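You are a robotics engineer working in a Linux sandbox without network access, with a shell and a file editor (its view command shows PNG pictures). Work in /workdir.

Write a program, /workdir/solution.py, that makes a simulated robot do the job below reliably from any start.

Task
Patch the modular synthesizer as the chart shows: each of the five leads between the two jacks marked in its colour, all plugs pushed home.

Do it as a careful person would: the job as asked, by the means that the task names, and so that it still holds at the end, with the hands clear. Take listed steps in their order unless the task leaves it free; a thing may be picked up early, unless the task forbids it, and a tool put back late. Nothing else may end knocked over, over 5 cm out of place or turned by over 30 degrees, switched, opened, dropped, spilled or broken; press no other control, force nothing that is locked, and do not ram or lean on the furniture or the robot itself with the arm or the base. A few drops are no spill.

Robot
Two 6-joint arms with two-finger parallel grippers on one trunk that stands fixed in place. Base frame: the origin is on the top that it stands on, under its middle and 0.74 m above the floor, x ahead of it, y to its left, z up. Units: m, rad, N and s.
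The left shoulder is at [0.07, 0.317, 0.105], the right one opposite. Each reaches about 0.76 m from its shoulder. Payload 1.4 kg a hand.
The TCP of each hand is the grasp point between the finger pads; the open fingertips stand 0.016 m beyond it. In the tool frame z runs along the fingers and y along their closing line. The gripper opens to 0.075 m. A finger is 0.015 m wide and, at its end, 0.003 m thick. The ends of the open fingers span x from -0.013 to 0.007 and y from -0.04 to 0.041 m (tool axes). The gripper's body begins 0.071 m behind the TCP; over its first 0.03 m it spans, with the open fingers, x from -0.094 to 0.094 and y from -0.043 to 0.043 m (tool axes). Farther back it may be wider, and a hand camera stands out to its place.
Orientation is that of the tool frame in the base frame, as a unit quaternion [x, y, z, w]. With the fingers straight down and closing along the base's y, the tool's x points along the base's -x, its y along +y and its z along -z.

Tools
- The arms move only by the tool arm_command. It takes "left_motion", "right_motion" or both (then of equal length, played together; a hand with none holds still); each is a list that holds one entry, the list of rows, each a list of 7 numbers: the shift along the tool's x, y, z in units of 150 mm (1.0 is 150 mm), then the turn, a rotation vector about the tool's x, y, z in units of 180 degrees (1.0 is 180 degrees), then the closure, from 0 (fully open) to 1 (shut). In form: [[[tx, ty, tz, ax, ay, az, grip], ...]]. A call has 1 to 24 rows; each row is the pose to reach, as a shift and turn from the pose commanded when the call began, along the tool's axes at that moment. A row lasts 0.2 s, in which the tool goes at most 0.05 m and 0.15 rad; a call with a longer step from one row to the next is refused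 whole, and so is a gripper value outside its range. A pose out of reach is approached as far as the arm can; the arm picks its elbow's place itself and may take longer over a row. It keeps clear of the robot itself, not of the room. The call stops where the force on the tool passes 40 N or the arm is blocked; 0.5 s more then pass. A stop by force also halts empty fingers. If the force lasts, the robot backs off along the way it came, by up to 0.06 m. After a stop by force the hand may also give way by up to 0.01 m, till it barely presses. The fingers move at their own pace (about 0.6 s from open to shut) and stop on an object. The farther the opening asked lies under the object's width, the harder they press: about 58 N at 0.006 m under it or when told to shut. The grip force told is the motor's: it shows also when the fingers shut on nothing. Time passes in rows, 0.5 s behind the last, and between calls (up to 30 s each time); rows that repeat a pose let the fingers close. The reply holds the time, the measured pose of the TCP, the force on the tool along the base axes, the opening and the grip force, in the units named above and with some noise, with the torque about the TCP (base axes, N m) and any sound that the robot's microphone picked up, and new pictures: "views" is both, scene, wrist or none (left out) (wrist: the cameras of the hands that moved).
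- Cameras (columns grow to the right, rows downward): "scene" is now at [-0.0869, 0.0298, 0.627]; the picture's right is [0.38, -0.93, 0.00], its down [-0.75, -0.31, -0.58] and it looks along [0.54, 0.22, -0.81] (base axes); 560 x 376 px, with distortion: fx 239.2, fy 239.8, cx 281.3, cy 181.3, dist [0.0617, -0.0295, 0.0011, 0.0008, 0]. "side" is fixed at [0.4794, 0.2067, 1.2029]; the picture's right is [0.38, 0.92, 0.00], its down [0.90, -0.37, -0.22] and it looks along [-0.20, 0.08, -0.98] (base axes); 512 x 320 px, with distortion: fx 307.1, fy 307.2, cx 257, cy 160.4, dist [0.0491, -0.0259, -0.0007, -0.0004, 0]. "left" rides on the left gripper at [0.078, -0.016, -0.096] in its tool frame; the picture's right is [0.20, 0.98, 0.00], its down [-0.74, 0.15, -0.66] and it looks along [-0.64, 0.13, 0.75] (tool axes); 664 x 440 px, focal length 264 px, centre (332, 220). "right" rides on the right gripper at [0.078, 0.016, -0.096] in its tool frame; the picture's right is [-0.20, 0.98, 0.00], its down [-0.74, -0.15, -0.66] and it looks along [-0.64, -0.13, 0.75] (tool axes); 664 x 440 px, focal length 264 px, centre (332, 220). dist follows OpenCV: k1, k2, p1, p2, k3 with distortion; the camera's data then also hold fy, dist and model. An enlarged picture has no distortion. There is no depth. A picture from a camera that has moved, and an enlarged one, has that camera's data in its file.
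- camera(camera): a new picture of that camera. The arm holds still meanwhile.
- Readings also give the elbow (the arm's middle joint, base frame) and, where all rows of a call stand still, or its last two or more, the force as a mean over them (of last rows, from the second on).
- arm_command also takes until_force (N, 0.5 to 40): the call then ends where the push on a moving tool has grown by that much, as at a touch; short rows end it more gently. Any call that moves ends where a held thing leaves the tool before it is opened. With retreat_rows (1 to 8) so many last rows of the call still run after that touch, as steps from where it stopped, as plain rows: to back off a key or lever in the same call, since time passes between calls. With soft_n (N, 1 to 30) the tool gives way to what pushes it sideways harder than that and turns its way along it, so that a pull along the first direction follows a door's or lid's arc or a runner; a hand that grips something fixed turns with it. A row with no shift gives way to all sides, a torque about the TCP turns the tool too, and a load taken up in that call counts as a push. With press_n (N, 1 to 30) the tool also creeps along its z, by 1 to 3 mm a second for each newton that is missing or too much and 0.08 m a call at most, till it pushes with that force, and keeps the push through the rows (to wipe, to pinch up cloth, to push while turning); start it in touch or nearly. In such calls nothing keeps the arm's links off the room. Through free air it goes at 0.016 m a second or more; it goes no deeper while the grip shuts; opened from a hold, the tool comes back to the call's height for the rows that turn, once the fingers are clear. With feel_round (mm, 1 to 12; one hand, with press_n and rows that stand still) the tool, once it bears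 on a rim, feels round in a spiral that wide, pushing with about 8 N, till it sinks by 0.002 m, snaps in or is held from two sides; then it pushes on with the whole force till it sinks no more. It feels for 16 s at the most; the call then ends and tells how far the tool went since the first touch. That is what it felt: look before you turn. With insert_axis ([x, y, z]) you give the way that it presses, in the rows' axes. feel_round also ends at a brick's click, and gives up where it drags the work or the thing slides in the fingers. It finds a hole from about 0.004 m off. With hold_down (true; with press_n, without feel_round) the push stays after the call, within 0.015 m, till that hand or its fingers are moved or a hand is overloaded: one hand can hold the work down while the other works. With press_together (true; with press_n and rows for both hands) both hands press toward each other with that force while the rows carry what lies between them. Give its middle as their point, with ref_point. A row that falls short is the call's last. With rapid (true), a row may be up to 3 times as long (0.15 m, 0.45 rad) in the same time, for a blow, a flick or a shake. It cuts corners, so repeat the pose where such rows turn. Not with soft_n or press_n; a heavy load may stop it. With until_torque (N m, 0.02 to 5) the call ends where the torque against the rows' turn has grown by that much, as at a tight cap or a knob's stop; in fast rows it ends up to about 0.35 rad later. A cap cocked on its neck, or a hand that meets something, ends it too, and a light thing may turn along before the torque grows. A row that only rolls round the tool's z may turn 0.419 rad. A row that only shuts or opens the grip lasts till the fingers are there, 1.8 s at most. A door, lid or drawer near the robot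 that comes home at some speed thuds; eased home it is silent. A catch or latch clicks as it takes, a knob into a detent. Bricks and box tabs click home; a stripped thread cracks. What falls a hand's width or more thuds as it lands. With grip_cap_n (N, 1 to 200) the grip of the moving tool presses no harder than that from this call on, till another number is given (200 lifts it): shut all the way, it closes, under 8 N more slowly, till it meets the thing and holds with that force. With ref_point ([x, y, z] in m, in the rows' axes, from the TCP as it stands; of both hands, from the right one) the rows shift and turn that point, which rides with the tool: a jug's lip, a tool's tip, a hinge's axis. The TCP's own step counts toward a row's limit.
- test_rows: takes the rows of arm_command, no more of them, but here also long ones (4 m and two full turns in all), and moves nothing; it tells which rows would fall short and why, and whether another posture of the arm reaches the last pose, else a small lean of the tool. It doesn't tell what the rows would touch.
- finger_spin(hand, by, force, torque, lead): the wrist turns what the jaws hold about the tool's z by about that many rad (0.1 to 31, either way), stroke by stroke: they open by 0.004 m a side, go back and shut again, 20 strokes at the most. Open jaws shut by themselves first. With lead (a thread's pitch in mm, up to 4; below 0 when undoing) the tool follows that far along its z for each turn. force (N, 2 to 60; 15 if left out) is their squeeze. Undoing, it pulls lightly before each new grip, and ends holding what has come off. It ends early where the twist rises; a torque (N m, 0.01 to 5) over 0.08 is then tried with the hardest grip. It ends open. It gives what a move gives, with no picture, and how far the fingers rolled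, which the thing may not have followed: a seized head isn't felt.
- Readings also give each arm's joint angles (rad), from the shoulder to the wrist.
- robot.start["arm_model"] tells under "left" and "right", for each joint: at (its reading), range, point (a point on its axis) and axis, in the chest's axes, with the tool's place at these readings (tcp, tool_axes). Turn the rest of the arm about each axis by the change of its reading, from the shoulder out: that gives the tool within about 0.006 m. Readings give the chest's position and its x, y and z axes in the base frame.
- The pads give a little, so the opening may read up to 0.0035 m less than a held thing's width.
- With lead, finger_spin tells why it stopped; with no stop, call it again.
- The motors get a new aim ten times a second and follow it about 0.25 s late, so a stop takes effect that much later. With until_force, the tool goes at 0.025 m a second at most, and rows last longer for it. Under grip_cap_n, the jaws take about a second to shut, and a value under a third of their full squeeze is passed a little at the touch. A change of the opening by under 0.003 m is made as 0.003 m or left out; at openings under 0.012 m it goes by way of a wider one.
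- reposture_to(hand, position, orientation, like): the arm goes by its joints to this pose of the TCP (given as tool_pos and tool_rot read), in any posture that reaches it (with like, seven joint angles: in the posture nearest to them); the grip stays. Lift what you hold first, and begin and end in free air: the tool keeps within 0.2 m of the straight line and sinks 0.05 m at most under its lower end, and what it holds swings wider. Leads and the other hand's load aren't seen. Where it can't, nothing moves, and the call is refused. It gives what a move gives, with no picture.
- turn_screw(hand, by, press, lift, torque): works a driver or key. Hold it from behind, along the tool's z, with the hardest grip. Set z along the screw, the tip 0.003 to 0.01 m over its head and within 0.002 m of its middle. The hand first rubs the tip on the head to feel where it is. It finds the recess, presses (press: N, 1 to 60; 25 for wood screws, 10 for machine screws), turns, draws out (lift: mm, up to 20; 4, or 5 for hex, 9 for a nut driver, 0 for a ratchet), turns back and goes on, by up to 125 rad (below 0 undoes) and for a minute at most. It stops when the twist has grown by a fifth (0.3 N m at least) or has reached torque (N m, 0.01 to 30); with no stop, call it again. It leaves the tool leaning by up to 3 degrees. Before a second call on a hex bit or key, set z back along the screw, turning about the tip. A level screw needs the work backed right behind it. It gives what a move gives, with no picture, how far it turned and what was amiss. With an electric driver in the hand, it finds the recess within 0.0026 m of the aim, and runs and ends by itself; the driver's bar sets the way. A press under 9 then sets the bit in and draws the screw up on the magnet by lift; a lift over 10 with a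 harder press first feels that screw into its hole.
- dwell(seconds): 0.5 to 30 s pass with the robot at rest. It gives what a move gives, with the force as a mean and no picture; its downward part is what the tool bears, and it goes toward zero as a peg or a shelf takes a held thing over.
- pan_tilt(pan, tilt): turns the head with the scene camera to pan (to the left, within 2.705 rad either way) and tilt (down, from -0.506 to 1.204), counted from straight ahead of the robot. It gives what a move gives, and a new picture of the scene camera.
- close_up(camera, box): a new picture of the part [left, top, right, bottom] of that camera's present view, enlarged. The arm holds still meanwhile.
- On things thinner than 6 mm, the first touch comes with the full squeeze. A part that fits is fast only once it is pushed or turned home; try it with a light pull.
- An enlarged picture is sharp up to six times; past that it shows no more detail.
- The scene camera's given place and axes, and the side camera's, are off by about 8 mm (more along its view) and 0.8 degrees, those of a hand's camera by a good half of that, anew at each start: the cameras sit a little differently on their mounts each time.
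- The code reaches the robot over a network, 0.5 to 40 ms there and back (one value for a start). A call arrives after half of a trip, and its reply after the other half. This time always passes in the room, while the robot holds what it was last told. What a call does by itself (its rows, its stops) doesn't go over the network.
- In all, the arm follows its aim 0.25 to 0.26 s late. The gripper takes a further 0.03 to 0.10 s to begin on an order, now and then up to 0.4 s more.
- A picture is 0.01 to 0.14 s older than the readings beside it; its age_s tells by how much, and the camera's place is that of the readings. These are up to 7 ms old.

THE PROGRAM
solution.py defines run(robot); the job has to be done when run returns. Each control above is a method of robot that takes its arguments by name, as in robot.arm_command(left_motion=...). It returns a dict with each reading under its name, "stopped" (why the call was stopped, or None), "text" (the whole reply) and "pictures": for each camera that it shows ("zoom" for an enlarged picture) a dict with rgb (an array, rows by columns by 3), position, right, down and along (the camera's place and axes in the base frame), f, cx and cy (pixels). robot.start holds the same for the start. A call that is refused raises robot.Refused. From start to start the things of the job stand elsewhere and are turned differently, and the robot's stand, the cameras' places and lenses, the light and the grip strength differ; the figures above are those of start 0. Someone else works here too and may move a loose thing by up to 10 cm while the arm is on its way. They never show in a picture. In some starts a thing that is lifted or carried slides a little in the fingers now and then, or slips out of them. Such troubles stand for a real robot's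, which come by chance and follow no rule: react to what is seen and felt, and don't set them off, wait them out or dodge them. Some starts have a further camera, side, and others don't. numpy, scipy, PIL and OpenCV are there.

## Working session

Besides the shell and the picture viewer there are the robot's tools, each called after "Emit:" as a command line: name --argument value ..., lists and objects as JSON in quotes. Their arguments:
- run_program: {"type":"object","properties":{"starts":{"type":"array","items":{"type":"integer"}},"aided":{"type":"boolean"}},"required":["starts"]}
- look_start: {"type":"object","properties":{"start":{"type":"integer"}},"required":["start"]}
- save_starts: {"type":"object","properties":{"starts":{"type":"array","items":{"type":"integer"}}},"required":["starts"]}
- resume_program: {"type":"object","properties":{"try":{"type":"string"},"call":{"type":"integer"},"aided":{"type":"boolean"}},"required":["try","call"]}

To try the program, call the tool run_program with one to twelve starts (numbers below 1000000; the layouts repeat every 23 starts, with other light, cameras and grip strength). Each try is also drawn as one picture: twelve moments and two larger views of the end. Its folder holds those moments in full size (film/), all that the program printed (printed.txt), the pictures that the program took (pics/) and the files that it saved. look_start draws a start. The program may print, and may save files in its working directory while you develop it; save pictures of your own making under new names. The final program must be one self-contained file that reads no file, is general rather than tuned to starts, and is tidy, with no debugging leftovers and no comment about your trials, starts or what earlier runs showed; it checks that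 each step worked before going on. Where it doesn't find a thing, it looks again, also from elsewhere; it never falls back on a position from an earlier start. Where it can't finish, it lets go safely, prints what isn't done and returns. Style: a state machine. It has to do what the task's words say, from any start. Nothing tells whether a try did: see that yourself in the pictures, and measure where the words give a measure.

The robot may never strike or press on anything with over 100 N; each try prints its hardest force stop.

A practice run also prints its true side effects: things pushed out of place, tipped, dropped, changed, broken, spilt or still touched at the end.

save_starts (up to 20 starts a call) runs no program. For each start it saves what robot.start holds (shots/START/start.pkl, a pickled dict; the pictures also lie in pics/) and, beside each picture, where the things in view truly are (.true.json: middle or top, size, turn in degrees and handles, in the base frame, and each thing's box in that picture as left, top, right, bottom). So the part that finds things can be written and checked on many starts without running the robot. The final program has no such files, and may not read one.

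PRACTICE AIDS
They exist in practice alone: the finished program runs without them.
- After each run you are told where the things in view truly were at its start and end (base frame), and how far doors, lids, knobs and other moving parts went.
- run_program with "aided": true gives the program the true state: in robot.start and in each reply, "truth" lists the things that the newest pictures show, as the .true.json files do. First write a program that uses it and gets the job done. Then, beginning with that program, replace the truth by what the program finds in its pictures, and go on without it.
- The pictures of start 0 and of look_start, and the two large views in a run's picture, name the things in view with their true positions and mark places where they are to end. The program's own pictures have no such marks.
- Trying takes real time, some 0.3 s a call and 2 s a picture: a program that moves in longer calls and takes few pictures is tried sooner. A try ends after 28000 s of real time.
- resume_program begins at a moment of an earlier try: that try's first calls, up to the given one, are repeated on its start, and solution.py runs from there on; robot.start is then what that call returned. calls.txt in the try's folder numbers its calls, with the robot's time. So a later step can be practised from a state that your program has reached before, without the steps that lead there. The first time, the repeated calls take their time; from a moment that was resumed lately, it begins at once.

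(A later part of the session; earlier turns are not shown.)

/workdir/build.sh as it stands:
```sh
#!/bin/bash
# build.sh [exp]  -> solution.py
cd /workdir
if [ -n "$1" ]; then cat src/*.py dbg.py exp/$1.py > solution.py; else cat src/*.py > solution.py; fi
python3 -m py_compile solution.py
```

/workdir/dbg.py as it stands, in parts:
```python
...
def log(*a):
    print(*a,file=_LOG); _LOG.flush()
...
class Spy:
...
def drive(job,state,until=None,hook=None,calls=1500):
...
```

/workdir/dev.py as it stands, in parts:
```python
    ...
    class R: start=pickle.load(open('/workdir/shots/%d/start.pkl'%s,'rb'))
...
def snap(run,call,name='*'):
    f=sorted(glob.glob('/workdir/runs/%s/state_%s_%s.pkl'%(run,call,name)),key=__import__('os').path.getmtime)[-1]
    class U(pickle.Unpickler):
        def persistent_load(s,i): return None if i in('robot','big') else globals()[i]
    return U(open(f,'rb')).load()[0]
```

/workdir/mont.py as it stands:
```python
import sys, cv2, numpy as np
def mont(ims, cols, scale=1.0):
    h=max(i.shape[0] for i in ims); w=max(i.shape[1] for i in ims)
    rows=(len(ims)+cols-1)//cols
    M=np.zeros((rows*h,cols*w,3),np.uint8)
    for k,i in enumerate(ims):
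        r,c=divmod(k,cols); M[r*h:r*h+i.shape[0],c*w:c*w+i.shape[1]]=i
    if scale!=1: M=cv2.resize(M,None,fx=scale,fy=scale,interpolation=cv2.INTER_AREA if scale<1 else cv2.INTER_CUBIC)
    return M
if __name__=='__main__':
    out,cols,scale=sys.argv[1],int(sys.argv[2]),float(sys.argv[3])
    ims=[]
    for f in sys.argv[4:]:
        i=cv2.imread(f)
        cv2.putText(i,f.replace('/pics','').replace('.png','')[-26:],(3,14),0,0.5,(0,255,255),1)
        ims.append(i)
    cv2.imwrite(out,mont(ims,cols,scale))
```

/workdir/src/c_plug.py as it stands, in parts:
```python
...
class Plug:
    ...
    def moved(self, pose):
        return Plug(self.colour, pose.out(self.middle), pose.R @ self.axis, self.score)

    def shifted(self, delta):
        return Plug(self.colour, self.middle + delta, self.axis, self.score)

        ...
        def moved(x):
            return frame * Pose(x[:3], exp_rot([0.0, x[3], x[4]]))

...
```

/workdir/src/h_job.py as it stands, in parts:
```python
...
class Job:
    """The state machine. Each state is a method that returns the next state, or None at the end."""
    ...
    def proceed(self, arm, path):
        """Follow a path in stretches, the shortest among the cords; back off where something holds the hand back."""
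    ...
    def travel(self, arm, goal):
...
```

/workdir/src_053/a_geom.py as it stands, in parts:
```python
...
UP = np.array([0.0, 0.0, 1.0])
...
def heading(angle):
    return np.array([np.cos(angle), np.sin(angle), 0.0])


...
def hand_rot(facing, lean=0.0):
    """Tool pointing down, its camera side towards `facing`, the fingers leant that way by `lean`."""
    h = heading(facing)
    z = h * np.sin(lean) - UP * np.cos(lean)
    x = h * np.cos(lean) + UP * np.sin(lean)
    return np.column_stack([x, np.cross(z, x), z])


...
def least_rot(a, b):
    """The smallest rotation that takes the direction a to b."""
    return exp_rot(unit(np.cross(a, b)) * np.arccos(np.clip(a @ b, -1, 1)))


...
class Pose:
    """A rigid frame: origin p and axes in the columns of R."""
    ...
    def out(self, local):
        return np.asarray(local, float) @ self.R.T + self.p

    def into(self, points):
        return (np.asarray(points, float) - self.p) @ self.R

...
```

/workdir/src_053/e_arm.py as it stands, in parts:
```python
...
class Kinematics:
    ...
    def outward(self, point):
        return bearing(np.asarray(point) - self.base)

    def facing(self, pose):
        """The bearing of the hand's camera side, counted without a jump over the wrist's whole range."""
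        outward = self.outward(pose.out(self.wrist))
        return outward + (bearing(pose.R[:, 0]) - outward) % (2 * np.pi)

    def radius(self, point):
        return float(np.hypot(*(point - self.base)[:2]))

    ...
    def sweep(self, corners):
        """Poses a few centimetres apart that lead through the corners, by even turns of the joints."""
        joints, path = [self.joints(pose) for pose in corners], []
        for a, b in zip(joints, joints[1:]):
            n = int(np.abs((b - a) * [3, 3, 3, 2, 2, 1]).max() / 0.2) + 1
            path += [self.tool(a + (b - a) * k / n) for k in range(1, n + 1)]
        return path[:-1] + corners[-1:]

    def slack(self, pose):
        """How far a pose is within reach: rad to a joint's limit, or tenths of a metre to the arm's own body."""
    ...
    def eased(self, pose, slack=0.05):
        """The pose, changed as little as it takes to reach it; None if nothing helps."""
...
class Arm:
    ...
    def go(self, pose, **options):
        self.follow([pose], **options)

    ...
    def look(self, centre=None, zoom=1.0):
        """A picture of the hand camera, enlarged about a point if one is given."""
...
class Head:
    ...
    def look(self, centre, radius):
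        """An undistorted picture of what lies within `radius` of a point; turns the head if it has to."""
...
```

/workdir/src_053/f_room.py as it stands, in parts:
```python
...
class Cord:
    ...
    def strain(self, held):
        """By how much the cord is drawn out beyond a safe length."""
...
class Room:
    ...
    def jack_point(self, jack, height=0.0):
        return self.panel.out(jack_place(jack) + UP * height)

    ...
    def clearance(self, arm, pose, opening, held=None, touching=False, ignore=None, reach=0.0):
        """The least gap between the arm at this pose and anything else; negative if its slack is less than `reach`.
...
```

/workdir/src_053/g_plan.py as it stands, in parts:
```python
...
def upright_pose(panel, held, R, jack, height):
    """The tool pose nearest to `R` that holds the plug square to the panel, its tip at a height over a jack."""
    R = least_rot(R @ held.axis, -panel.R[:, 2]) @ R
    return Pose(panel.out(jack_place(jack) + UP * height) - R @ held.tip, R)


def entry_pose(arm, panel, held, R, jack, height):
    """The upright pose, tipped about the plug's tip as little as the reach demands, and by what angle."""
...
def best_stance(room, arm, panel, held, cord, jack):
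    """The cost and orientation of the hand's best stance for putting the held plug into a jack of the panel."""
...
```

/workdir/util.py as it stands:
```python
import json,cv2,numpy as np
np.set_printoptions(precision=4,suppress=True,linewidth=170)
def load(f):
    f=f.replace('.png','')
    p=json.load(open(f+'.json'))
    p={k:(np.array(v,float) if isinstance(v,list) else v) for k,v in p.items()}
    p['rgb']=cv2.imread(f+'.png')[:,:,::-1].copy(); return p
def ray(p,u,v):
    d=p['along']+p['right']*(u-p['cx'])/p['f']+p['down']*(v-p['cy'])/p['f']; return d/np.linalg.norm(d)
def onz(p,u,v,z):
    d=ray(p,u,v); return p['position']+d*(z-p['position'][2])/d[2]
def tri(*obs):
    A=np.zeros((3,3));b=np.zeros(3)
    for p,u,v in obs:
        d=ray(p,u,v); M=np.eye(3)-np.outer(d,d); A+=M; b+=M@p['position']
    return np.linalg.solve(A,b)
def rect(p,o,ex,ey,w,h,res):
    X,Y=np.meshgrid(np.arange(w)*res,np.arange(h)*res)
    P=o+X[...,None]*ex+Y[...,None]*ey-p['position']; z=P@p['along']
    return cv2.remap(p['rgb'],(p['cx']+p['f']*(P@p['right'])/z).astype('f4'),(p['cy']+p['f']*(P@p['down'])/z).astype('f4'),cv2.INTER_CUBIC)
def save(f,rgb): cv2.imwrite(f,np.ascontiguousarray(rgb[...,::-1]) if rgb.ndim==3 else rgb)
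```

```bash
cd /workdir; cat t70.py t80.py t78.py pic.py; cat src/e_arm.py | sed -n 1,252p
```

```text
import sys,cv2,glob,re
from mont import mont
from pic import table
ims=[]
for d in sys.argv[4:]:
    run=d.split('/')[-1]
    L=open(d+'/log.txt').read().split('\n== ')
    col=sys.argv[3]
    idx=[i for i,b in enumerate(L) if b.startswith('withdraw '+col)]
    if len(idx)<2: continue
    b=L[idx[1]+1]; call=int(re.findall(r'pic call (\d+)',b)[-1])
    st=[l for bb in L[:idx[1]] for l in bb.split('\n') if 'stance' in l][-2]
    print(run,call,st)
    c,f=next((c,f) for c,f in table(run) if c>=call and f.endswith('zoom.png')); i=cv2.imread(f)
    cv2.putText(i,d[-7:]+' c%d'%c,(3,30),0,1.1,(0,255,255),2); ims.append(i)
cv2.imwrite('v/a.png',mont(ims,int(sys.argv[1]),float(sys.argv[2])))
from dev import *
import re
from pic import table
ims=[]
for run in sys.argv[1:]:
    L=open('runs/%s/log.txt'%run).read().split('\n== ')
    i=[i for i,b in enumerate(L) if b.startswith('carry') and 'way' in b][-1]
    calls=[int(c) for c in re.findall(r'pic call (\d+) camera',L[i])]+[int(re.findall(r'pic call (\d+) camera',L[i+1])[0])]
    calls=[int(re.findall(r'pic call (\d+)',L[i-2])[-1])]+calls
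    T=table(run)
    for c in calls:
        im=cv2.resize(cv2.imread([f for k,f in T if k==c][0]),(664,440)); cv2.putText(im,'%s %d'%(run[9:],c),(3,40),0,1.4,(0,0,255),3); ims.append(im)
cv2.imwrite('v/a.png',mont(ims,len(calls),0.46))
from dev import *
import re
from pic import table
ims=[]
front={102,109,94,95,96,115,116,124,126,130,135,137}
for d in sorted(sys.argv[1:],key=lambda d:int(d.split('start')[1]) in front):
    run=d.split('/')[-1]; s=int(run.split('start')[1])
    L=open(d+'/log.txt').read().split('\n== ')
    idx=[i for i,b in enumerate(L) if b.startswith('withdraw yellow')]
    if s==100: continue
    def last(name,i): return [b for b in L[:i] if b.startswith(name)][-1]
    b=last('take_aim',idx[1]); job=snap(run,b.split()[3],'take_aim')
    j0=snap(run,last('carry',idx[1]).split()[3],'carry'); j1=snap(run,last('take_aim',idx[0]).split()[3],'take_aim')
    tk=snap(run,last('choose_jack',idx[1]).split()[3],'choose_jack')
    print(run,'FRONT' if s in front else 'back ','first f%d w%d'%(np.degrees(j1.left.kin.facing(j1.left.aim)),np.degrees(j1.cord.winding)),'| take f%d w%d pitch%d'%(np.degrees(tk.left.kin.facing(tk.left.aim)),np.degrees(tk.cord.winding),np.degrees(pitch_in_hand(tk.held))),'| carry p',j0.room.panel.into(j0.left.aim.p).round(2),'f%d w%d'%(np.degrees(j0.left.kin.facing(j0.left.aim)),np.degrees(j0.cord.winding)),'| aim f%d w%d'%(np.degrees(job.left.kin.facing(job.left.aim)),np.degrees(job.cord.winding)))
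    call=int(re.findall(r'pic call (\d+) camera',b)[0])
    f=[f for c,f in table(run) if c==call][0]; i=cv2.imread(f)
    cv2.putText(i,'%d %s'%(s,'F' if s in front else 'b'),(3,40),0,1.4,(0,0,255),3); ims.append(i)
cv2.imwrite('v/a.png',mont(ims,6,0.48))
# pic.py cols scale RUN:call[,call..] ...  -> v/a.png with the first picture at or after each call
import sys,glob,re,cv2,os
from mont import mont
def table(run):
    calls=[int(m.group(1)) for m in re.finditer(r'pic call (\d+)',open('runs/%s/log.txt'%run).read())]
    files=sorted((f for f in glob.glob('runs/%s/pics/*.png'%run) if not os.path.basename(f).startswith('000')),key=lambda f:int(os.path.basename(f).split('_')[0]))
    if len(calls)!=len(files): print('mismatch',len(calls),len(files)); files=files[-len(calls):]
    return list(zip(calls,files))
if __name__=='__main__':
    ims=[]
    for a in sys.argv[3:]:
        run,cs=a.split(':'); T=table(run)
        for c in cs.split(','):
            k,f=next((k,f) for k,f in T if k>=int(c)); i=cv2.imread(f); print(k,f)
            cv2.putText(i,'%s c%d'%(run[-7:],k),(3,22),0,0.8,(0,255,255),2); ims.append(i)
    cv2.imwrite('v/a.png',mont(ims,int(sys.argv[1]),float(sys.argv[2])))


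# ------------------------------------------------------------------ the arms

FULL_OPENING = 0.075
# The joints' stiffness in N m/rad, and by what share the links bend beyond what the joints read.
JOINT_STIFFNESS, UNREAD_FLEX = np.array([80.0, 80.0, 80.0, 10.0, 10.0, 10.0]), 0.3
# The spheres (x, y, z, radius) round the left hand that the robot keeps off its own arm.
GUARD_SPHERES = np.array([(0.0744, -0.0194, -0.1431, 0.0572), (-0.029, 0.0, -0.0484, 0.0859)])
# Changes that may bring a pose within reach, the least first: a tilt and a shift outwards, and a twist.
EASINGS = sorted(product(np.radians(np.arange(0, 61, 3)), np.arange(0, 0.07, 0.01), (0.0, -0.15, 0.15)),
                 key=lambda change: change[0] + 12 * change[1] + 4 * abs(change[2]))


class Hitch(Exception):
    """A step did not work out."""


class Snag(Hitch):
    """Something holds back the hand of the arm that is given."""


class Kinematics:
    """Closed-form kinematics of one arm, from the model that the robot gives."""

    def __init__(self, start, side):
        model, used = start["arm_model"][side], [0, 1, 3, 4, 5, 6]
        chest = Pose(start["chest position"], np.transpose(start["chest axes"]))
        self.level = np.array([0, 0, np.pi / 2, 0, np.pi / 2, 0])
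        self.range = np.array(model["range"])[used]
        chain, points, axes = chest, [], []
        for k, angle in zip(used, self.level):
            point, axis = np.array(model["point"][k]), unit(model["axis"][k])
            points.append(chain.out(point))
            axes.append(chain.R @ axis)
            R = exp_rot(axis * (angle - model["at"][k]))
            chain = chain * Pose(point - R @ point, R)
        tool = chain * Pose(model["tcp"], Rotation.from_matrix(np.transpose(model["tool_axes"])).as_matrix())
        wrist = np.array([points[4][0], points[4][1], points[5][2]])
        self.base, self.wrist, self.tool_R = points[0] * [1, 1, 0], tool.into(wrist), tool.R
        self.shoulder = (points[1] - self.base)[[0, 2]]
        self.upper, self.fore = (points[2] - points[1])[[0, 2]], (points[3] - points[2])[[0, 2]]
        self.link = wrist[0] - points[3][0]
        self.signs = np.sign([axes[0][2], 1, 1, 1, axes[4][2], axes[5][0]])
        self.guard = GUARD_SPHERES * [1, 1 if side == "left" else -1, 1, 1]

    def outward(self, point):
        return bearing(np.asarray(point) - self.base)

    def facing(self, pose):
        """The bearing of the hand's camera side, counted without a jump over the wrist's whole range."""
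        outward = self.outward(pose.out(self.wrist))
        return outward + (bearing(pose.R[:, 0]) - outward) % (2 * np.pi)

    def radius(self, point):
        return float(np.hypot(*(point - self.base)[:2]))

    def joints(self, pose):
        """The joint angles for a tool pose, limits not applied; the arm is stretched towards one that is too far."""
        wrist = pose.out(self.wrist) - self.base
        turn = bearing(wrist)
        c, s = np.cos(turn), np.sin(turn)
        R = np.array([[c, s, 0], [-s, c, 0], [0, 0, 1]]) @ pose.R @ self.tool_R.T
        pitch, yaw = np.arctan2(-R[2, 0], R[0, 0]), np.arcsin(np.clip(R[1, 0], -1, 1))
        roll = np.arctan2(-R[1, 2], R[1, 1])
        reach = np.array([np.hypot(*wrist[:2]), wrist[2]]) - self.shoulder \
            - self.link * np.array([np.cos(pitch), -np.sin(pitch)])
        a, b = np.hypot(*self.upper), np.hypot(*self.fore)
        d = np.clip(np.hypot(*reach), abs(a - b) + 0.001, a + b - 0.001)
        reach = d * unit(reach)
        upper = np.arctan2(reach[0], reach[1]) - np.arccos((a * a + d * d - b * b) / (2 * a * d))
        rest = reach - a * np.array([np.sin(upper), np.cos(upper)])
        fore = np.arctan2(rest[0], rest[1]) - np.arctan2(*self.fore)
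        upper -= np.arctan2(*self.upper)
        return self.level + self.signs * [turn, upper, fore - upper, pitch - fore, yaw, roll]

    def links(self, q):
        """The places of shoulder, elbow, the forearm's end and the wrist at these joint angles."""
        turn, *bends = (self.signs * (q - self.level))[:4]
        points = [self.shoulder]
        for (x, z), angle in zip((self.upper, self.fore, (self.link, 0.0)), np.cumsum(bends)):
            c, s = np.cos(angle), np.sin(angle)
            points.append(points[-1] + [c * x + s * z, c * z - s * x])
        return self.base + np.array(points) @ [heading(turn), UP]

    def tool(self, q):
        a = self.signs * (q - self.level)
        R = Rotation.from_euler("ZYZ", [a[0], a[1:4].sum(), a[4]]).as_matrix() @ exp_rot([a[5], 0, 0]) @ self.tool_R
        return Pose(self.links(q)[-1] - R @ self.wrist, R)

    def sweep(self, corners):
        """Poses a few centimetres apart that lead through the corners, by even turns of the joints."""
        joints, path = [self.joints(pose) for pose in corners], []
        for a, b in zip(joints, joints[1:]):
            n = int(np.abs((b - a) * [3, 3, 3, 2, 2, 1]).max() / 0.2) + 1
            path += [self.tool(a + (b - a) * k / n) for k in range(1, n + 1)]
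        return path[:-1] + corners[-1:]

    def slack(self, pose):
        """How far a pose is within reach: rad to a joint's limit, or tenths of a metre to the arm's own body."""
        q = self.joints(pose)
        slack = min((q - self.range[:, 0]).min(), (self.range[:, 1] - q).min())
        if slack < -0.2:
            return float(slack)
        centres, (shoulder, elbow, _, wrist) = pose.out(self.guard[:, :3]), self.links(q)
        if np.linalg.norm(wrist - pose.out(self.wrist)) > 1e-4:
            return -1.0
        gaps = np.minimum(rod_distance(centres, self.base, self.base + 0.075 * UP) - 0.05,
                          rod_distance(centres, shoulder, elbow) - 0.0202) - self.guard[:, 3]
        return float(min(slack, 10 * gaps.min()))

    def eased(self, pose, slack=0.05):
        """The pose, changed as little as it takes to reach it; None if nothing helps."""
        out = heading(self.outward(pose.out(self.wrist)))
        for tilt, shift, twist in EASINGS:
            eased = Pose(pose.p + shift * out, exp_rot(np.cross(out, UP) * tilt) @ pose.R @ exp_rot(UP * twist))
            if self.slack(eased) > slack:
                return eased
        return None

    def loaded(self, pose, point, force):
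        """The command under which the soft joints keep the tool at `pose` while its `point` pushes with `force`."""
        q = self.joints(pose)
        torque = np.array([(self.tool(q + dq).out(point) - pose.out(point)) @ force for dq in 1e-5 * np.eye(6)]) / 1e-5
        return self.tool(q + (1 + UNREAD_FLEX) * torque / JOINT_STIFFNESS)


class Arm:
    """One arm with its hand camera.

    `aim` is the commanded tool pose and `pose` the measured one; `snapped` is set when a plug is heard to snap home.
    `mount` is the camera's pose in the tool frame.
    """

    def __init__(self, robot, side):
        self.robot, self.side = robot, side
        self.kin = Kinematics(robot.start, side)
        self.absorb(robot.start)
        self.aim, self.jaws, self.snapped = self.pose, FULL_OPENING, False
        pictures = robot.start["pictures"]
        self.lens = View((pictures if side in pictures else robot.camera(camera=side)["pictures"])[side])
        self.mount, self.calibrated = self.pose.inverse() * self.lens.pose, False
        self.calibrate(self.lens)

    def calibrate(self, view):
        """Unless it is done, correct the camera's place, and a view's with it, by where that view shows the open fingers."""
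        view.pose = self.mount
        offset = None if self.calibrated else fingers_offset(view, self.opening)
        if offset is not None:
            self.mount, self.calibrated = self.mount.shifted(-offset), True
        view.pose = self.pose * self.mount

    def absorb(self, reply):
        side = self.side
        self.reply = reply
        self.pose = Pose(reply[side + "_tool_pos"], Rotation.from_quat(reply[side + "_tool_rot"]).as_matrix())
        self.opening, self.force = reply[side + "_opening"], float(np.linalg.norm(reply[side + "_contact_force"]))

    def motion(self, poses):
        closure = float(np.clip(1 - self.jaws / FULL_OPENING, 0, 1))
        steps = [self.aim.inverse() * pose for pose in poses]
        return {self.side + "_motion": [[[*map(float, s.p / 0.15), *map(float, log_rot(s.R) / np.pi), closure]
                                         for s in steps]]}

    def reaches(self, poses):
        return "fall short" not in self.robot.test_rows(**self.motion(poses))["text"]

    def follow(self, poses, step=0.025, turn=0.1, hold=0, **options):
        """Go through the poses on straight lines, in rows of at most `step` and `turn`."""
        rows, last = [], self.aim
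        for pose in poses:
            shift, twist = pose.p - last.p, log_rot(last.R.T @ pose.R)
            n = max(1, int(np.ceil(max(np.linalg.norm(shift) / step, np.linalg.norm(twist) / turn))))
            rows += [Pose(last.p + shift * k / n, last.R @ exp_rot(twist * k / n)) for k in range(1, n + 1)]
            last = pose
        rows += [last] * hold
        for k in range(0, len(rows), 24):
            self.absorb(self.robot.arm_command(**self.motion(rows[k:k + 24]), **options))
            self.aim, text = rows[k:k + 24][-1], self.reply["text"]
            self.snapped |= "snap" in text
            if "commanded pose is now the measured" in text:
                reason = self.reply["stopped"]
                self.settle()
                raise Hitch(reason)
            if "out of reach" in text:
                self.settle()
                break

    def settle(self):
        """Command the pose that the arm has, after a call that left its command somewhere else."""
        reply, side, self.aim = self.reply, self.side, self.pose
        with suppress(self.robot.Refused):
            self.absorb(self.robot.reposture_to(hand=side, position=reply[side + "_tool_pos"],
                                                orientation=reply[side + "_tool_rot"], like=reply[side + "_joint angles"]))

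    def go(self, pose, **options):
        self.follow([pose], **options)

    def shift(self, delta, **options):
        self.go(self.aim.shifted(delta), **options)

    def corrected(self, target):
        """The command, moved by what the measured pose lacks of the target."""
        lag = self.aim.p - self.pose.p
        return Pose(target.p + unit(lag) * min(np.linalg.norm(lag), 0.012), target.R @ self.pose.R.T @ self.aim.R)

    def lag(self, direction, point=np.zeros(3)):
        """How far a point of the tool trails its command."""
        return float((self.aim.out(point) - self.pose.out(point)) @ direction)

    def bear(self, rest, point, way, ahead, force):
        """Exert a force along `way` at a point of the tool that is `ahead` of the command `rest`; tells how far it is then."""
        self.go(self.kin.loaded(rest.shifted(way * ahead), point, force * way), step=0.004, turn=0.04)
        return (self.pose.out(point) - rest.out(point)) @ way - UNREAD_FLEX * self.lag(way, point)

    def set_jaws(self, opening, **options):
        self.jaws = opening
        self.go(self.aim, **options)

    def look(self, centre=None, zoom=1.0):
        """A picture of the hand camera, enlarged about a point if one is given."""
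        self.lens.pose = self.pose * self.mount
        if centre is None:
            view = View(self.robot.camera(camera=self.side)["pictures"][self.side])
        else:
            view = enlarge(self.robot, self.side, self.lens, centre, zoom)
        view.pose = self.lens.pose
        return view


def enlarge(robot, camera, lens, centre, zoom):
    half = lens.size / (2.0 * zoom)
    middle = np.clip(lens.project(centre), half, lens.size - half)
    box = [float(v) for v in np.r_[middle - half, middle + half]]
    return View(robot.close_up(camera=camera, box=box)["pictures"]["zoom"])


class Head:
    """The scene camera on its pan and tilt mount."""

    def __init__(self, robot):
        self.robot = robot
        self.lens = View(robot.start["pictures"]["scene"])

    def look(self, centre, radius):
        """An undistorted picture of what lies within `radius` of a point; turns the head if it has to."""
        sight = np.asarray(centre) - self.lens.pose.p
        half = self.lens.f * radius / np.linalg.norm(sight)
        if not self.lens.inside(self.lens.project(centre), min(1.3 * half, 0.4 * self.lens.size[1])):
            tilt = min(np.arctan2(-sight[2], np.hypot(*sight[:2])), 1.2)
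            self.lens = View(self.robot.pan_tilt(pan=bearing(sight), tilt=float(tilt))["pictures"]["scene"])
        return enlarge(self.robot, "scene", self.lens, centre, max(self.lens.size[1] / (2 * half), 1.05))
```

```bash
cd /workdir; sed -n 80,120p dbg.py; for s in 115 116 122 127 124 131; do echo $s; awk '/^== carry yellow/{n++} n==2&&/^== take_aim/{exit} n==2' runs/054_start$s/log.txt | grep -E "route|^==" | cut -c1-100 | tr '\n' ';'; echo; done; cat dev.py
```

```text
def peek(job,name):
    if name=='lift_clear':
        job.head.look(job.room.panel.out([0.03,0,0.04]),0.24)
def jac(kin,q):
    p=kin.tool(q); J=np.zeros((6,6))
    for i in range(6):
        d=kin.tool(q+1e-5*np.eye(6)[i]); J[:,i]=np.r_[d.p-p.p,log_rot(d.R@p.R.T)]/1e-5
    return J
def jlog(a):
    q=np.array(a.reply[a.side+'_joint angles'])[[0,1,3,4,5,6]]; qm=a.kin.joints(a.pose); qc=a.kin.joints(a.aim)
    tau=jac(a.kin,qm).T@np.r_[a.force,a.reply[a.side+'_moment']]
    log('      J dq',((qc-qm)*1e3).round(1),'tau',tau.round(2),'M',a.reply[a.side+'_moment'],'qerr',((q-qm)*1e3).round(0))
_wrap(Job,'meet_case',lambda r,j,p,w: log('      wall %.1f slant %d'%((r.spot-p.spot)@p.push*1e3,np.degrees(r.slant))))
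_wrap(Job,'room_near',lambda r,j,a,p: r is j.room or log('      drift',((j.room.panel.into(p)-r.panel.into(p))*1e3).round(0)))
_wrap(globals(),'fingers_offset',lambda r,*a: log('      fingers',r is not None and (r*1e3).round(1)))
def _cords(r,j,d):
    pickle.dump({k:v for k,v in r.items()},open('cords_%d.pkl'%_N[0],'wb'))
    log('      cords',*['%s%s n%d r%.3f'%(j.room.seated[k][0],k,len(c),min(j.left.kin.radius(p)+(p[2]>FOOT_HEIGHT) for p in c)) for k,c in r.items()])
_wrap(Job,'trace_cords',_cords)
_wrap(globals(),'best_haul',lambda r,*a: log('      haul',r[0] and (r[0].point.round(3),r[0].plug.axis.round(2),np.round(np.array(r[0].gaps)*1e3),r[0].pose.R[:,2].round(2),int(np.degrees(bearing(r[0].pose.R[:,0]))),len(r[1]),r[1][-1].p.round(3),int(np.degrees(bearing(r[1][-1].R[:,0]))))))
115
== carry yellow call 122 t134;      route 21 gap 0.022 top 0.18;      route 30 gap 0.056 top 0.27;      route 1 gap 0.056 top 0.18;
116
== carry yellow call 122 t130;      route 21 gap 0.019 top 0.19;      route 26 gap 0.058 top 0.27;      route 2 gap 0.057 top 0.19;
122
== carry yellow call 133 t148;      route 21 gap 0.023 top 0.18;      route 18 gap 0.040 top 0.28;      route 8 gap 0.053 top 0.18;
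127
== carry yellow call 130 t145;      route 17 gap 0.020 top 0.18;      route 19 gap 0.053 top 0.28;      route 8 gap 0.055 top 0.18;
124
== carry yellow call 142 t160;      route 20 gap 0.019 top 0.19;      route 26 gap 0.058 top 0.27;      route 8 gap 0.055 top 0.19;
131
== carry yellow call 137 t154;      route 20 gap 0.026 top 0.18;      route 25 gap 0.058 top 0.27;      route 8 gap 0.055 top 0.18;
import glob,json,time,pickle,sys
for _f in sorted(glob.glob('/workdir/src/*.py')): exec(compile(open(_f).read(),_f,'exec'))
from util import load,save
from mont import mont
def V(f): return View(load(f))
def true_panel(c,yaw):
    R=exp_rot(UP*np.radians(yaw+90)); return Pose(np.array([c[0],c[1],PANEL_Z])+R@[-0.028,0,0],R)
def draw(v,plugs,im=None):
    im=v.rgb.copy() if im is None else im
    for p in plugs:
        fr=p.frame(v.pose.p)
        for o in (BARREL,SHAFT,BOOT):
            h=silhouette(v,fr,o,10)[3]
            cv2.polylines(im,[np.round(h*8).astype(np.int32)],True,(0,255,255),1,cv2.LINE_AA,3)
        u=v.project(p.middle); cv2.putText(im,'%.2f'%p.score,(int(u[0])+12,int(u[1])),0,0.4,(255,255,255),1)
    return im
def truth(s):
    T={}
    for f in sorted(glob.glob('/workdir/shots/%d/pics/*.true.json'%s)):
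        d=json.load(open(f))
        for t in (d if isinstance(d,list) else d.get('things',d)): T[(t['name'],tuple(t['centre']))]=t
    return list(T.values())
def start_of(s):
    class R: start=pickle.load(open('/workdir/shots/%d/start.pkl'%s,'rb'))
    return R
def panel_of(s):
    t=[t for k in range(s%23,40,23) for t in truth(k) if 'synth' in t['name']]; return true_panel(t[0]['centre'],t[0]['yaw']) if t else None
def ps(p): return None if p is None else '%s %s tilt%d dir%d pitch%.1f s%.2f'%(p.colour,p.middle.round(4),np.degrees(np.arccos(-p.axis[2])),np.degrees(bearing(p.axis)),np.degrees(pitch_in_hand(p)),p.score)
def room_of(s,panel=None):
    R=start_of(s); room=Room([Arm(R,'left'),Arm(R,'right')]); room.panel=panel or panel_of(s); room.chart=chart_frame(room.panel); return room
np.set_printoptions(precision=4,suppress=True,linewidth=200)
def snap(run,call,name='*'):
    f=sorted(glob.glob('/workdir/runs/%s/state_%s_%s.pkl'%(run,call,name)),key=__import__('os').path.getmtime)[-1]
    class U(pickle.Unpickler):
        def persistent_load(s,i): return None if i in('robot','big') else globals()[i]
    return U(open(f,'rb')).load()[0]
```

```bash
cd /workdir; cat > t81.py <<'E'
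from dev import *
WAY=[((0.0,-0.13),0.055,190),((0.06,-0.04),0.055,230),((0.06,0.17),0.05,275),((-0.005,0.10),0.035,265)]
for d in sorted(glob.glob('runs/054_*')+glob.glob('runs/048_*')):
    run=d[5:]; L=open(d+'/log.txt').read().split('\n== ')
    bs=[b for b in L if b.startswith('carry yellow')]
    for b in bs:
        job=snap(run,b.split()[3],'carry')
        if job.cord.fixed: break
    arm,room=job.left,job.room; kin=arm.kin
    cs=[]
    for (x,y),h,f in WAY:
        tip=room.panel.out([x,y,h]); R=hand_rot(kin.outward(tip)+np.radians(f)); R=least_rot(R@job.held.axis,-UP)@R
        cs.append(kin.eased(Pose(tip-R@job.held.tip,R),0.03))
    cs.append(kin.eased(upright_pose(room.panel,job.held,job.stance,job.jack,0.035),0.03))
    path=kin.sweep(cs); cord=job.cord; st=[]
    for p in path: cord=cord.moved(p); st.append(cord.strain(job.held))
    print(run,job.jack,len(path),'gap %.3f'%min(room.clearance(arm,p,0.014,job.held) for p in path),'slack %.3f'%min(kin.slack(p) for p in path),'strain %.3f'%max(st),'w0 %d w %d'%(np.degrees(job.cord.winding),np.degrees(cord.winding)),'f0 %d'%np.degrees(kin.facing(arm.aim)-kin.outward(arm.aim.p)),'stance %d'%np.degrees(kin.facing(cs[-1])-kin.outward(cs[-1].out(kin.wrist))),'r%.3f'%kin.radius(room.jack_point(job.jack)),'tilt',[int(np.degrees(np.arccos(-c.R[2,2]))) for c in cs],room.panel.into(arm.aim.p).round(2))
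E
python3 t81.py
```

```text
048_start100 (1, 2) 38 gap 0.029 slack 0.046 strain 0.000 w0 148 w -149 f0 281 stance 131 r0.143 tilt [8, 7, 5, 6, 8] [ 0.07 -0.19  0.04]
048_start102 (1, 2) 37 gap 0.030 slack 0.038 strain 0.000 w0 148 w -89 f0 259 stance 198 r0.101 tilt [4, 2, 3, 6, 10] [-0.11 -0.13  0.02]
048_start105 (1, 2) 39 gap 0.030 slack 0.048 strain 0.000 w0 139 w -162 f0 248 stance 134 r0.125 tilt [3, 3, 3, 3, 5] [-0.1  -0.13  0.01]
048_start106 (1, 2) 35 gap 0.030 slack 0.034 strain 0.000 w0 131 w -86 f0 259 stance 198 r0.099 tilt [1, 2, 2, 2, 9] [-0.11 -0.13  0.01]
048_start109 (1, 2) 40 gap 0.030 slack 0.035 strain 0.000 w0 149 w -140 f0 281 stance 125 r0.143 tilt [5, 5, 6, 5, 7] [ 0.05 -0.19  0.02]
048_start111 (1, 2) 39 gap 0.030 slack 0.036 strain 0.000 w0 139 w -127 f0 264 stance 199 r0.101 tilt [1, 2, 3, 8, 7] [-0.11 -0.1   0.02]
048_start94 (1, 2) 42 gap 0.028 slack 0.030 strain 0.000 w0 134 w -202 f0 257 stance 139 r0.116 tilt [5, 2, 3, 6, 7] [-0.11 -0.12  0.02]
048_start95 (1, 2) 40 gap 0.029 slack 0.036 strain 0.000 w0 136 w -205 f0 255 stance 137 r0.123 tilt [6, 5, 4, 5, 8] [-0.1  -0.12  0.02]
048_start96 (1, 2) 39 gap 0.030 slack 0.042 strain 0.000 w0 133 w -101 f0 259 stance 198 r0.104 tilt [4, 5, 3, 8, 10] [-0.11 -0.13  0.02]
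048_start97 (1, 2) 35 gap 0.030 slack 0.042 strain 0.000 w0 132 w -76 f0 253 stance 202 r0.122 tilt [4, 3, 1, 1, 6] [-0.11 -0.13  0.01]
048_start98 (1, 2) 36 gap 0.030 slack 0.038 strain 0.000 w0 132 w -80 f0 256 stance 199 r0.107 tilt [1, 1, 1, 2, 7] [-0.11 -0.13  0.02]
048_start99 (1, 2) 38 gap 0.030 slack 0.030 strain 0.000 w0 138 w -122 f0 261 stance 198 r0.103 tilt [4, 2, 3, 5, 10] [-0.11 -0.1   0.02]
054_start115 (1, 2) 39 gap 0.030 slack 0.030 strain 0.000 w0 136 w -150 f0 285 stance 129 r0.131 tilt [3, 5, 4, 3, 5] [ 0.04 -0.2   0.02]
054_start116 (1, 2) 39 gap 0.030 slack 0.048 strain 0.000 w0 139 w -150 f0 286 stance 136 r0.122 tilt [4, 4, 3, 3, 10] [ 0.07 -0.2   0.02]
054_start122 (1, 2) 39 gap 0.031 slack 0.038 strain 0.000 w0 134 w -124 f0 262 stance 199 r0.099 tilt [1, 1, 3, 8, 10] [-0.11 -0.1   0.02]
054_start124 (1, 2) 35 gap 0.030 slack 0.038 strain 0.000 w0 131 w -76 f0 254 stance 199 r0.112 tilt [2, 3, 3, 3, 8] [-0.11 -0.13  0.02]
054_start126 (1, 2) 38 gap 0.030 slack 0.030 strain 0.000 w0 122 w -85 f0 255 stance 197 r0.103 tilt [4, 2, 2, 3, 10] [-0.1  -0.13  0.02]
054_start127 (1, 2) 36 gap 0.030 slack 0.033 strain 0.000 w0 134 w -97 f0 257 stance 199 r0.113 tilt [2, 2, 2, 2, 5] [-0.11 -0.13  0.02]
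054_start130 (1, 2) 38 gap 0.029 slack 0.044 strain 0.000 w0 118 w -175 f0 250 stance 137 r0.122 tilt [4, 4, 3, 3, 9] [-0.1  -0.13  0.02]
054_start131 (1, 2) 35 gap 0.030 slack 0.032 strain 0.000 w0 125 w -85 f0 255 stance 199 r0.114 tilt [2, 2, 0, 3, 5] [-0.11 -0.13  0.02]
054_start133 (1, 2) 33 gap 0.030 slack 0.034 strain 0.000 w0 125 w -84 f0 253 stance 200 r0.119 tilt [1, 2, 1, 1, 1] [-0.11 -0.13  0.01]
054_start135 (1, 2) 39 gap 0.031 slack 0.041 strain 0.000 w0 133 w -104 f0 261 stance 199 r0.098 tilt [6, 6, 6, 12, 15] [-0.11 -0.13  0.02]
054_start136 (1, 2) 36 gap 0.030 slack 0.033 strain 0.000 w0 133 w -74 f0 256 stance 201 r0.110 tilt [3, 2, 0, 2, 6] [-0.11 -0.13  0.02]
054_start137 (1, 2) 41 gap 0.029 slack 0.034 strain 0.000 w0 134 w -192 f0 254 stance 137 r0.123 tilt [4, 3, 3, 3, 9] [-0.1  -0.12  0.02]
```

```bash
cd /workdir; cat > exp/car2.py <<'E'
WAY=[((-0.01,-0.14),0.055,270),((0.06,-0.04),0.055,275),((0.06,0.18),0.05,280),((-0.005,0.10),0.035,270)]
def carry(self):
    arm, room, kin = self.left, self.room, self.left.kin
    self.panel, height = room.panel, 0.06 if room.seated else 0.035
    if self.cord.fixed and not self.tries["meet the jack"]:
        cs=[]
        for (x,y),h,f in WAY:
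            tip=room.panel.out([x,y,h]); R=hand_rot(kin.outward(tip)+np.radians(f)); R=least_rot(R@self.held.axis,-UP)@R
            cs.append(kin.eased(Pose(tip-R@self.held.tip,R),0.03))
        self.travel(arm,cs[0]); arm.look()
        for c in cs[1:]:
            self.proceed(arm,kin.sweep([arm.aim,c])); log('      way','w%d'%np.degrees(self.cord.winding)); arm.look()
        self.stance=best_stance(room,arm,room.panel.shifted(-0.008*heading(kin.outward(room.jack_point(self.jack)))),self.held,self.cord,self.jack)[1]
        self.proceed(arm,kin.sweep([arm.aim,kin.eased(upright_pose(room.panel, self.held, self.stance, self.jack, 0.03), 0.03)]))
        log('      way','w%d'%np.degrees(self.cord.winding))
    else:
        self.travel(arm, arm.kin.eased(upright_pose(room.panel, self.held, self.stance, self.jack, height), 0.03))
    arm.go(entry_pose(arm, room.panel, self.held, self.stance, self.jack, 0.02)[0], step=0.015)
    return self.take_aim
Job.carry=carry
def run(robot):
    job=Job(Spy(robot)); drive(job,job.survey,hook=peek,until=lambda j,n: len(j.home)>=2 and n=='lift_clear' or sum(j.hitches.values())>=4,calls=300)
E
./build.sh car2
```

```text
(no output)
```

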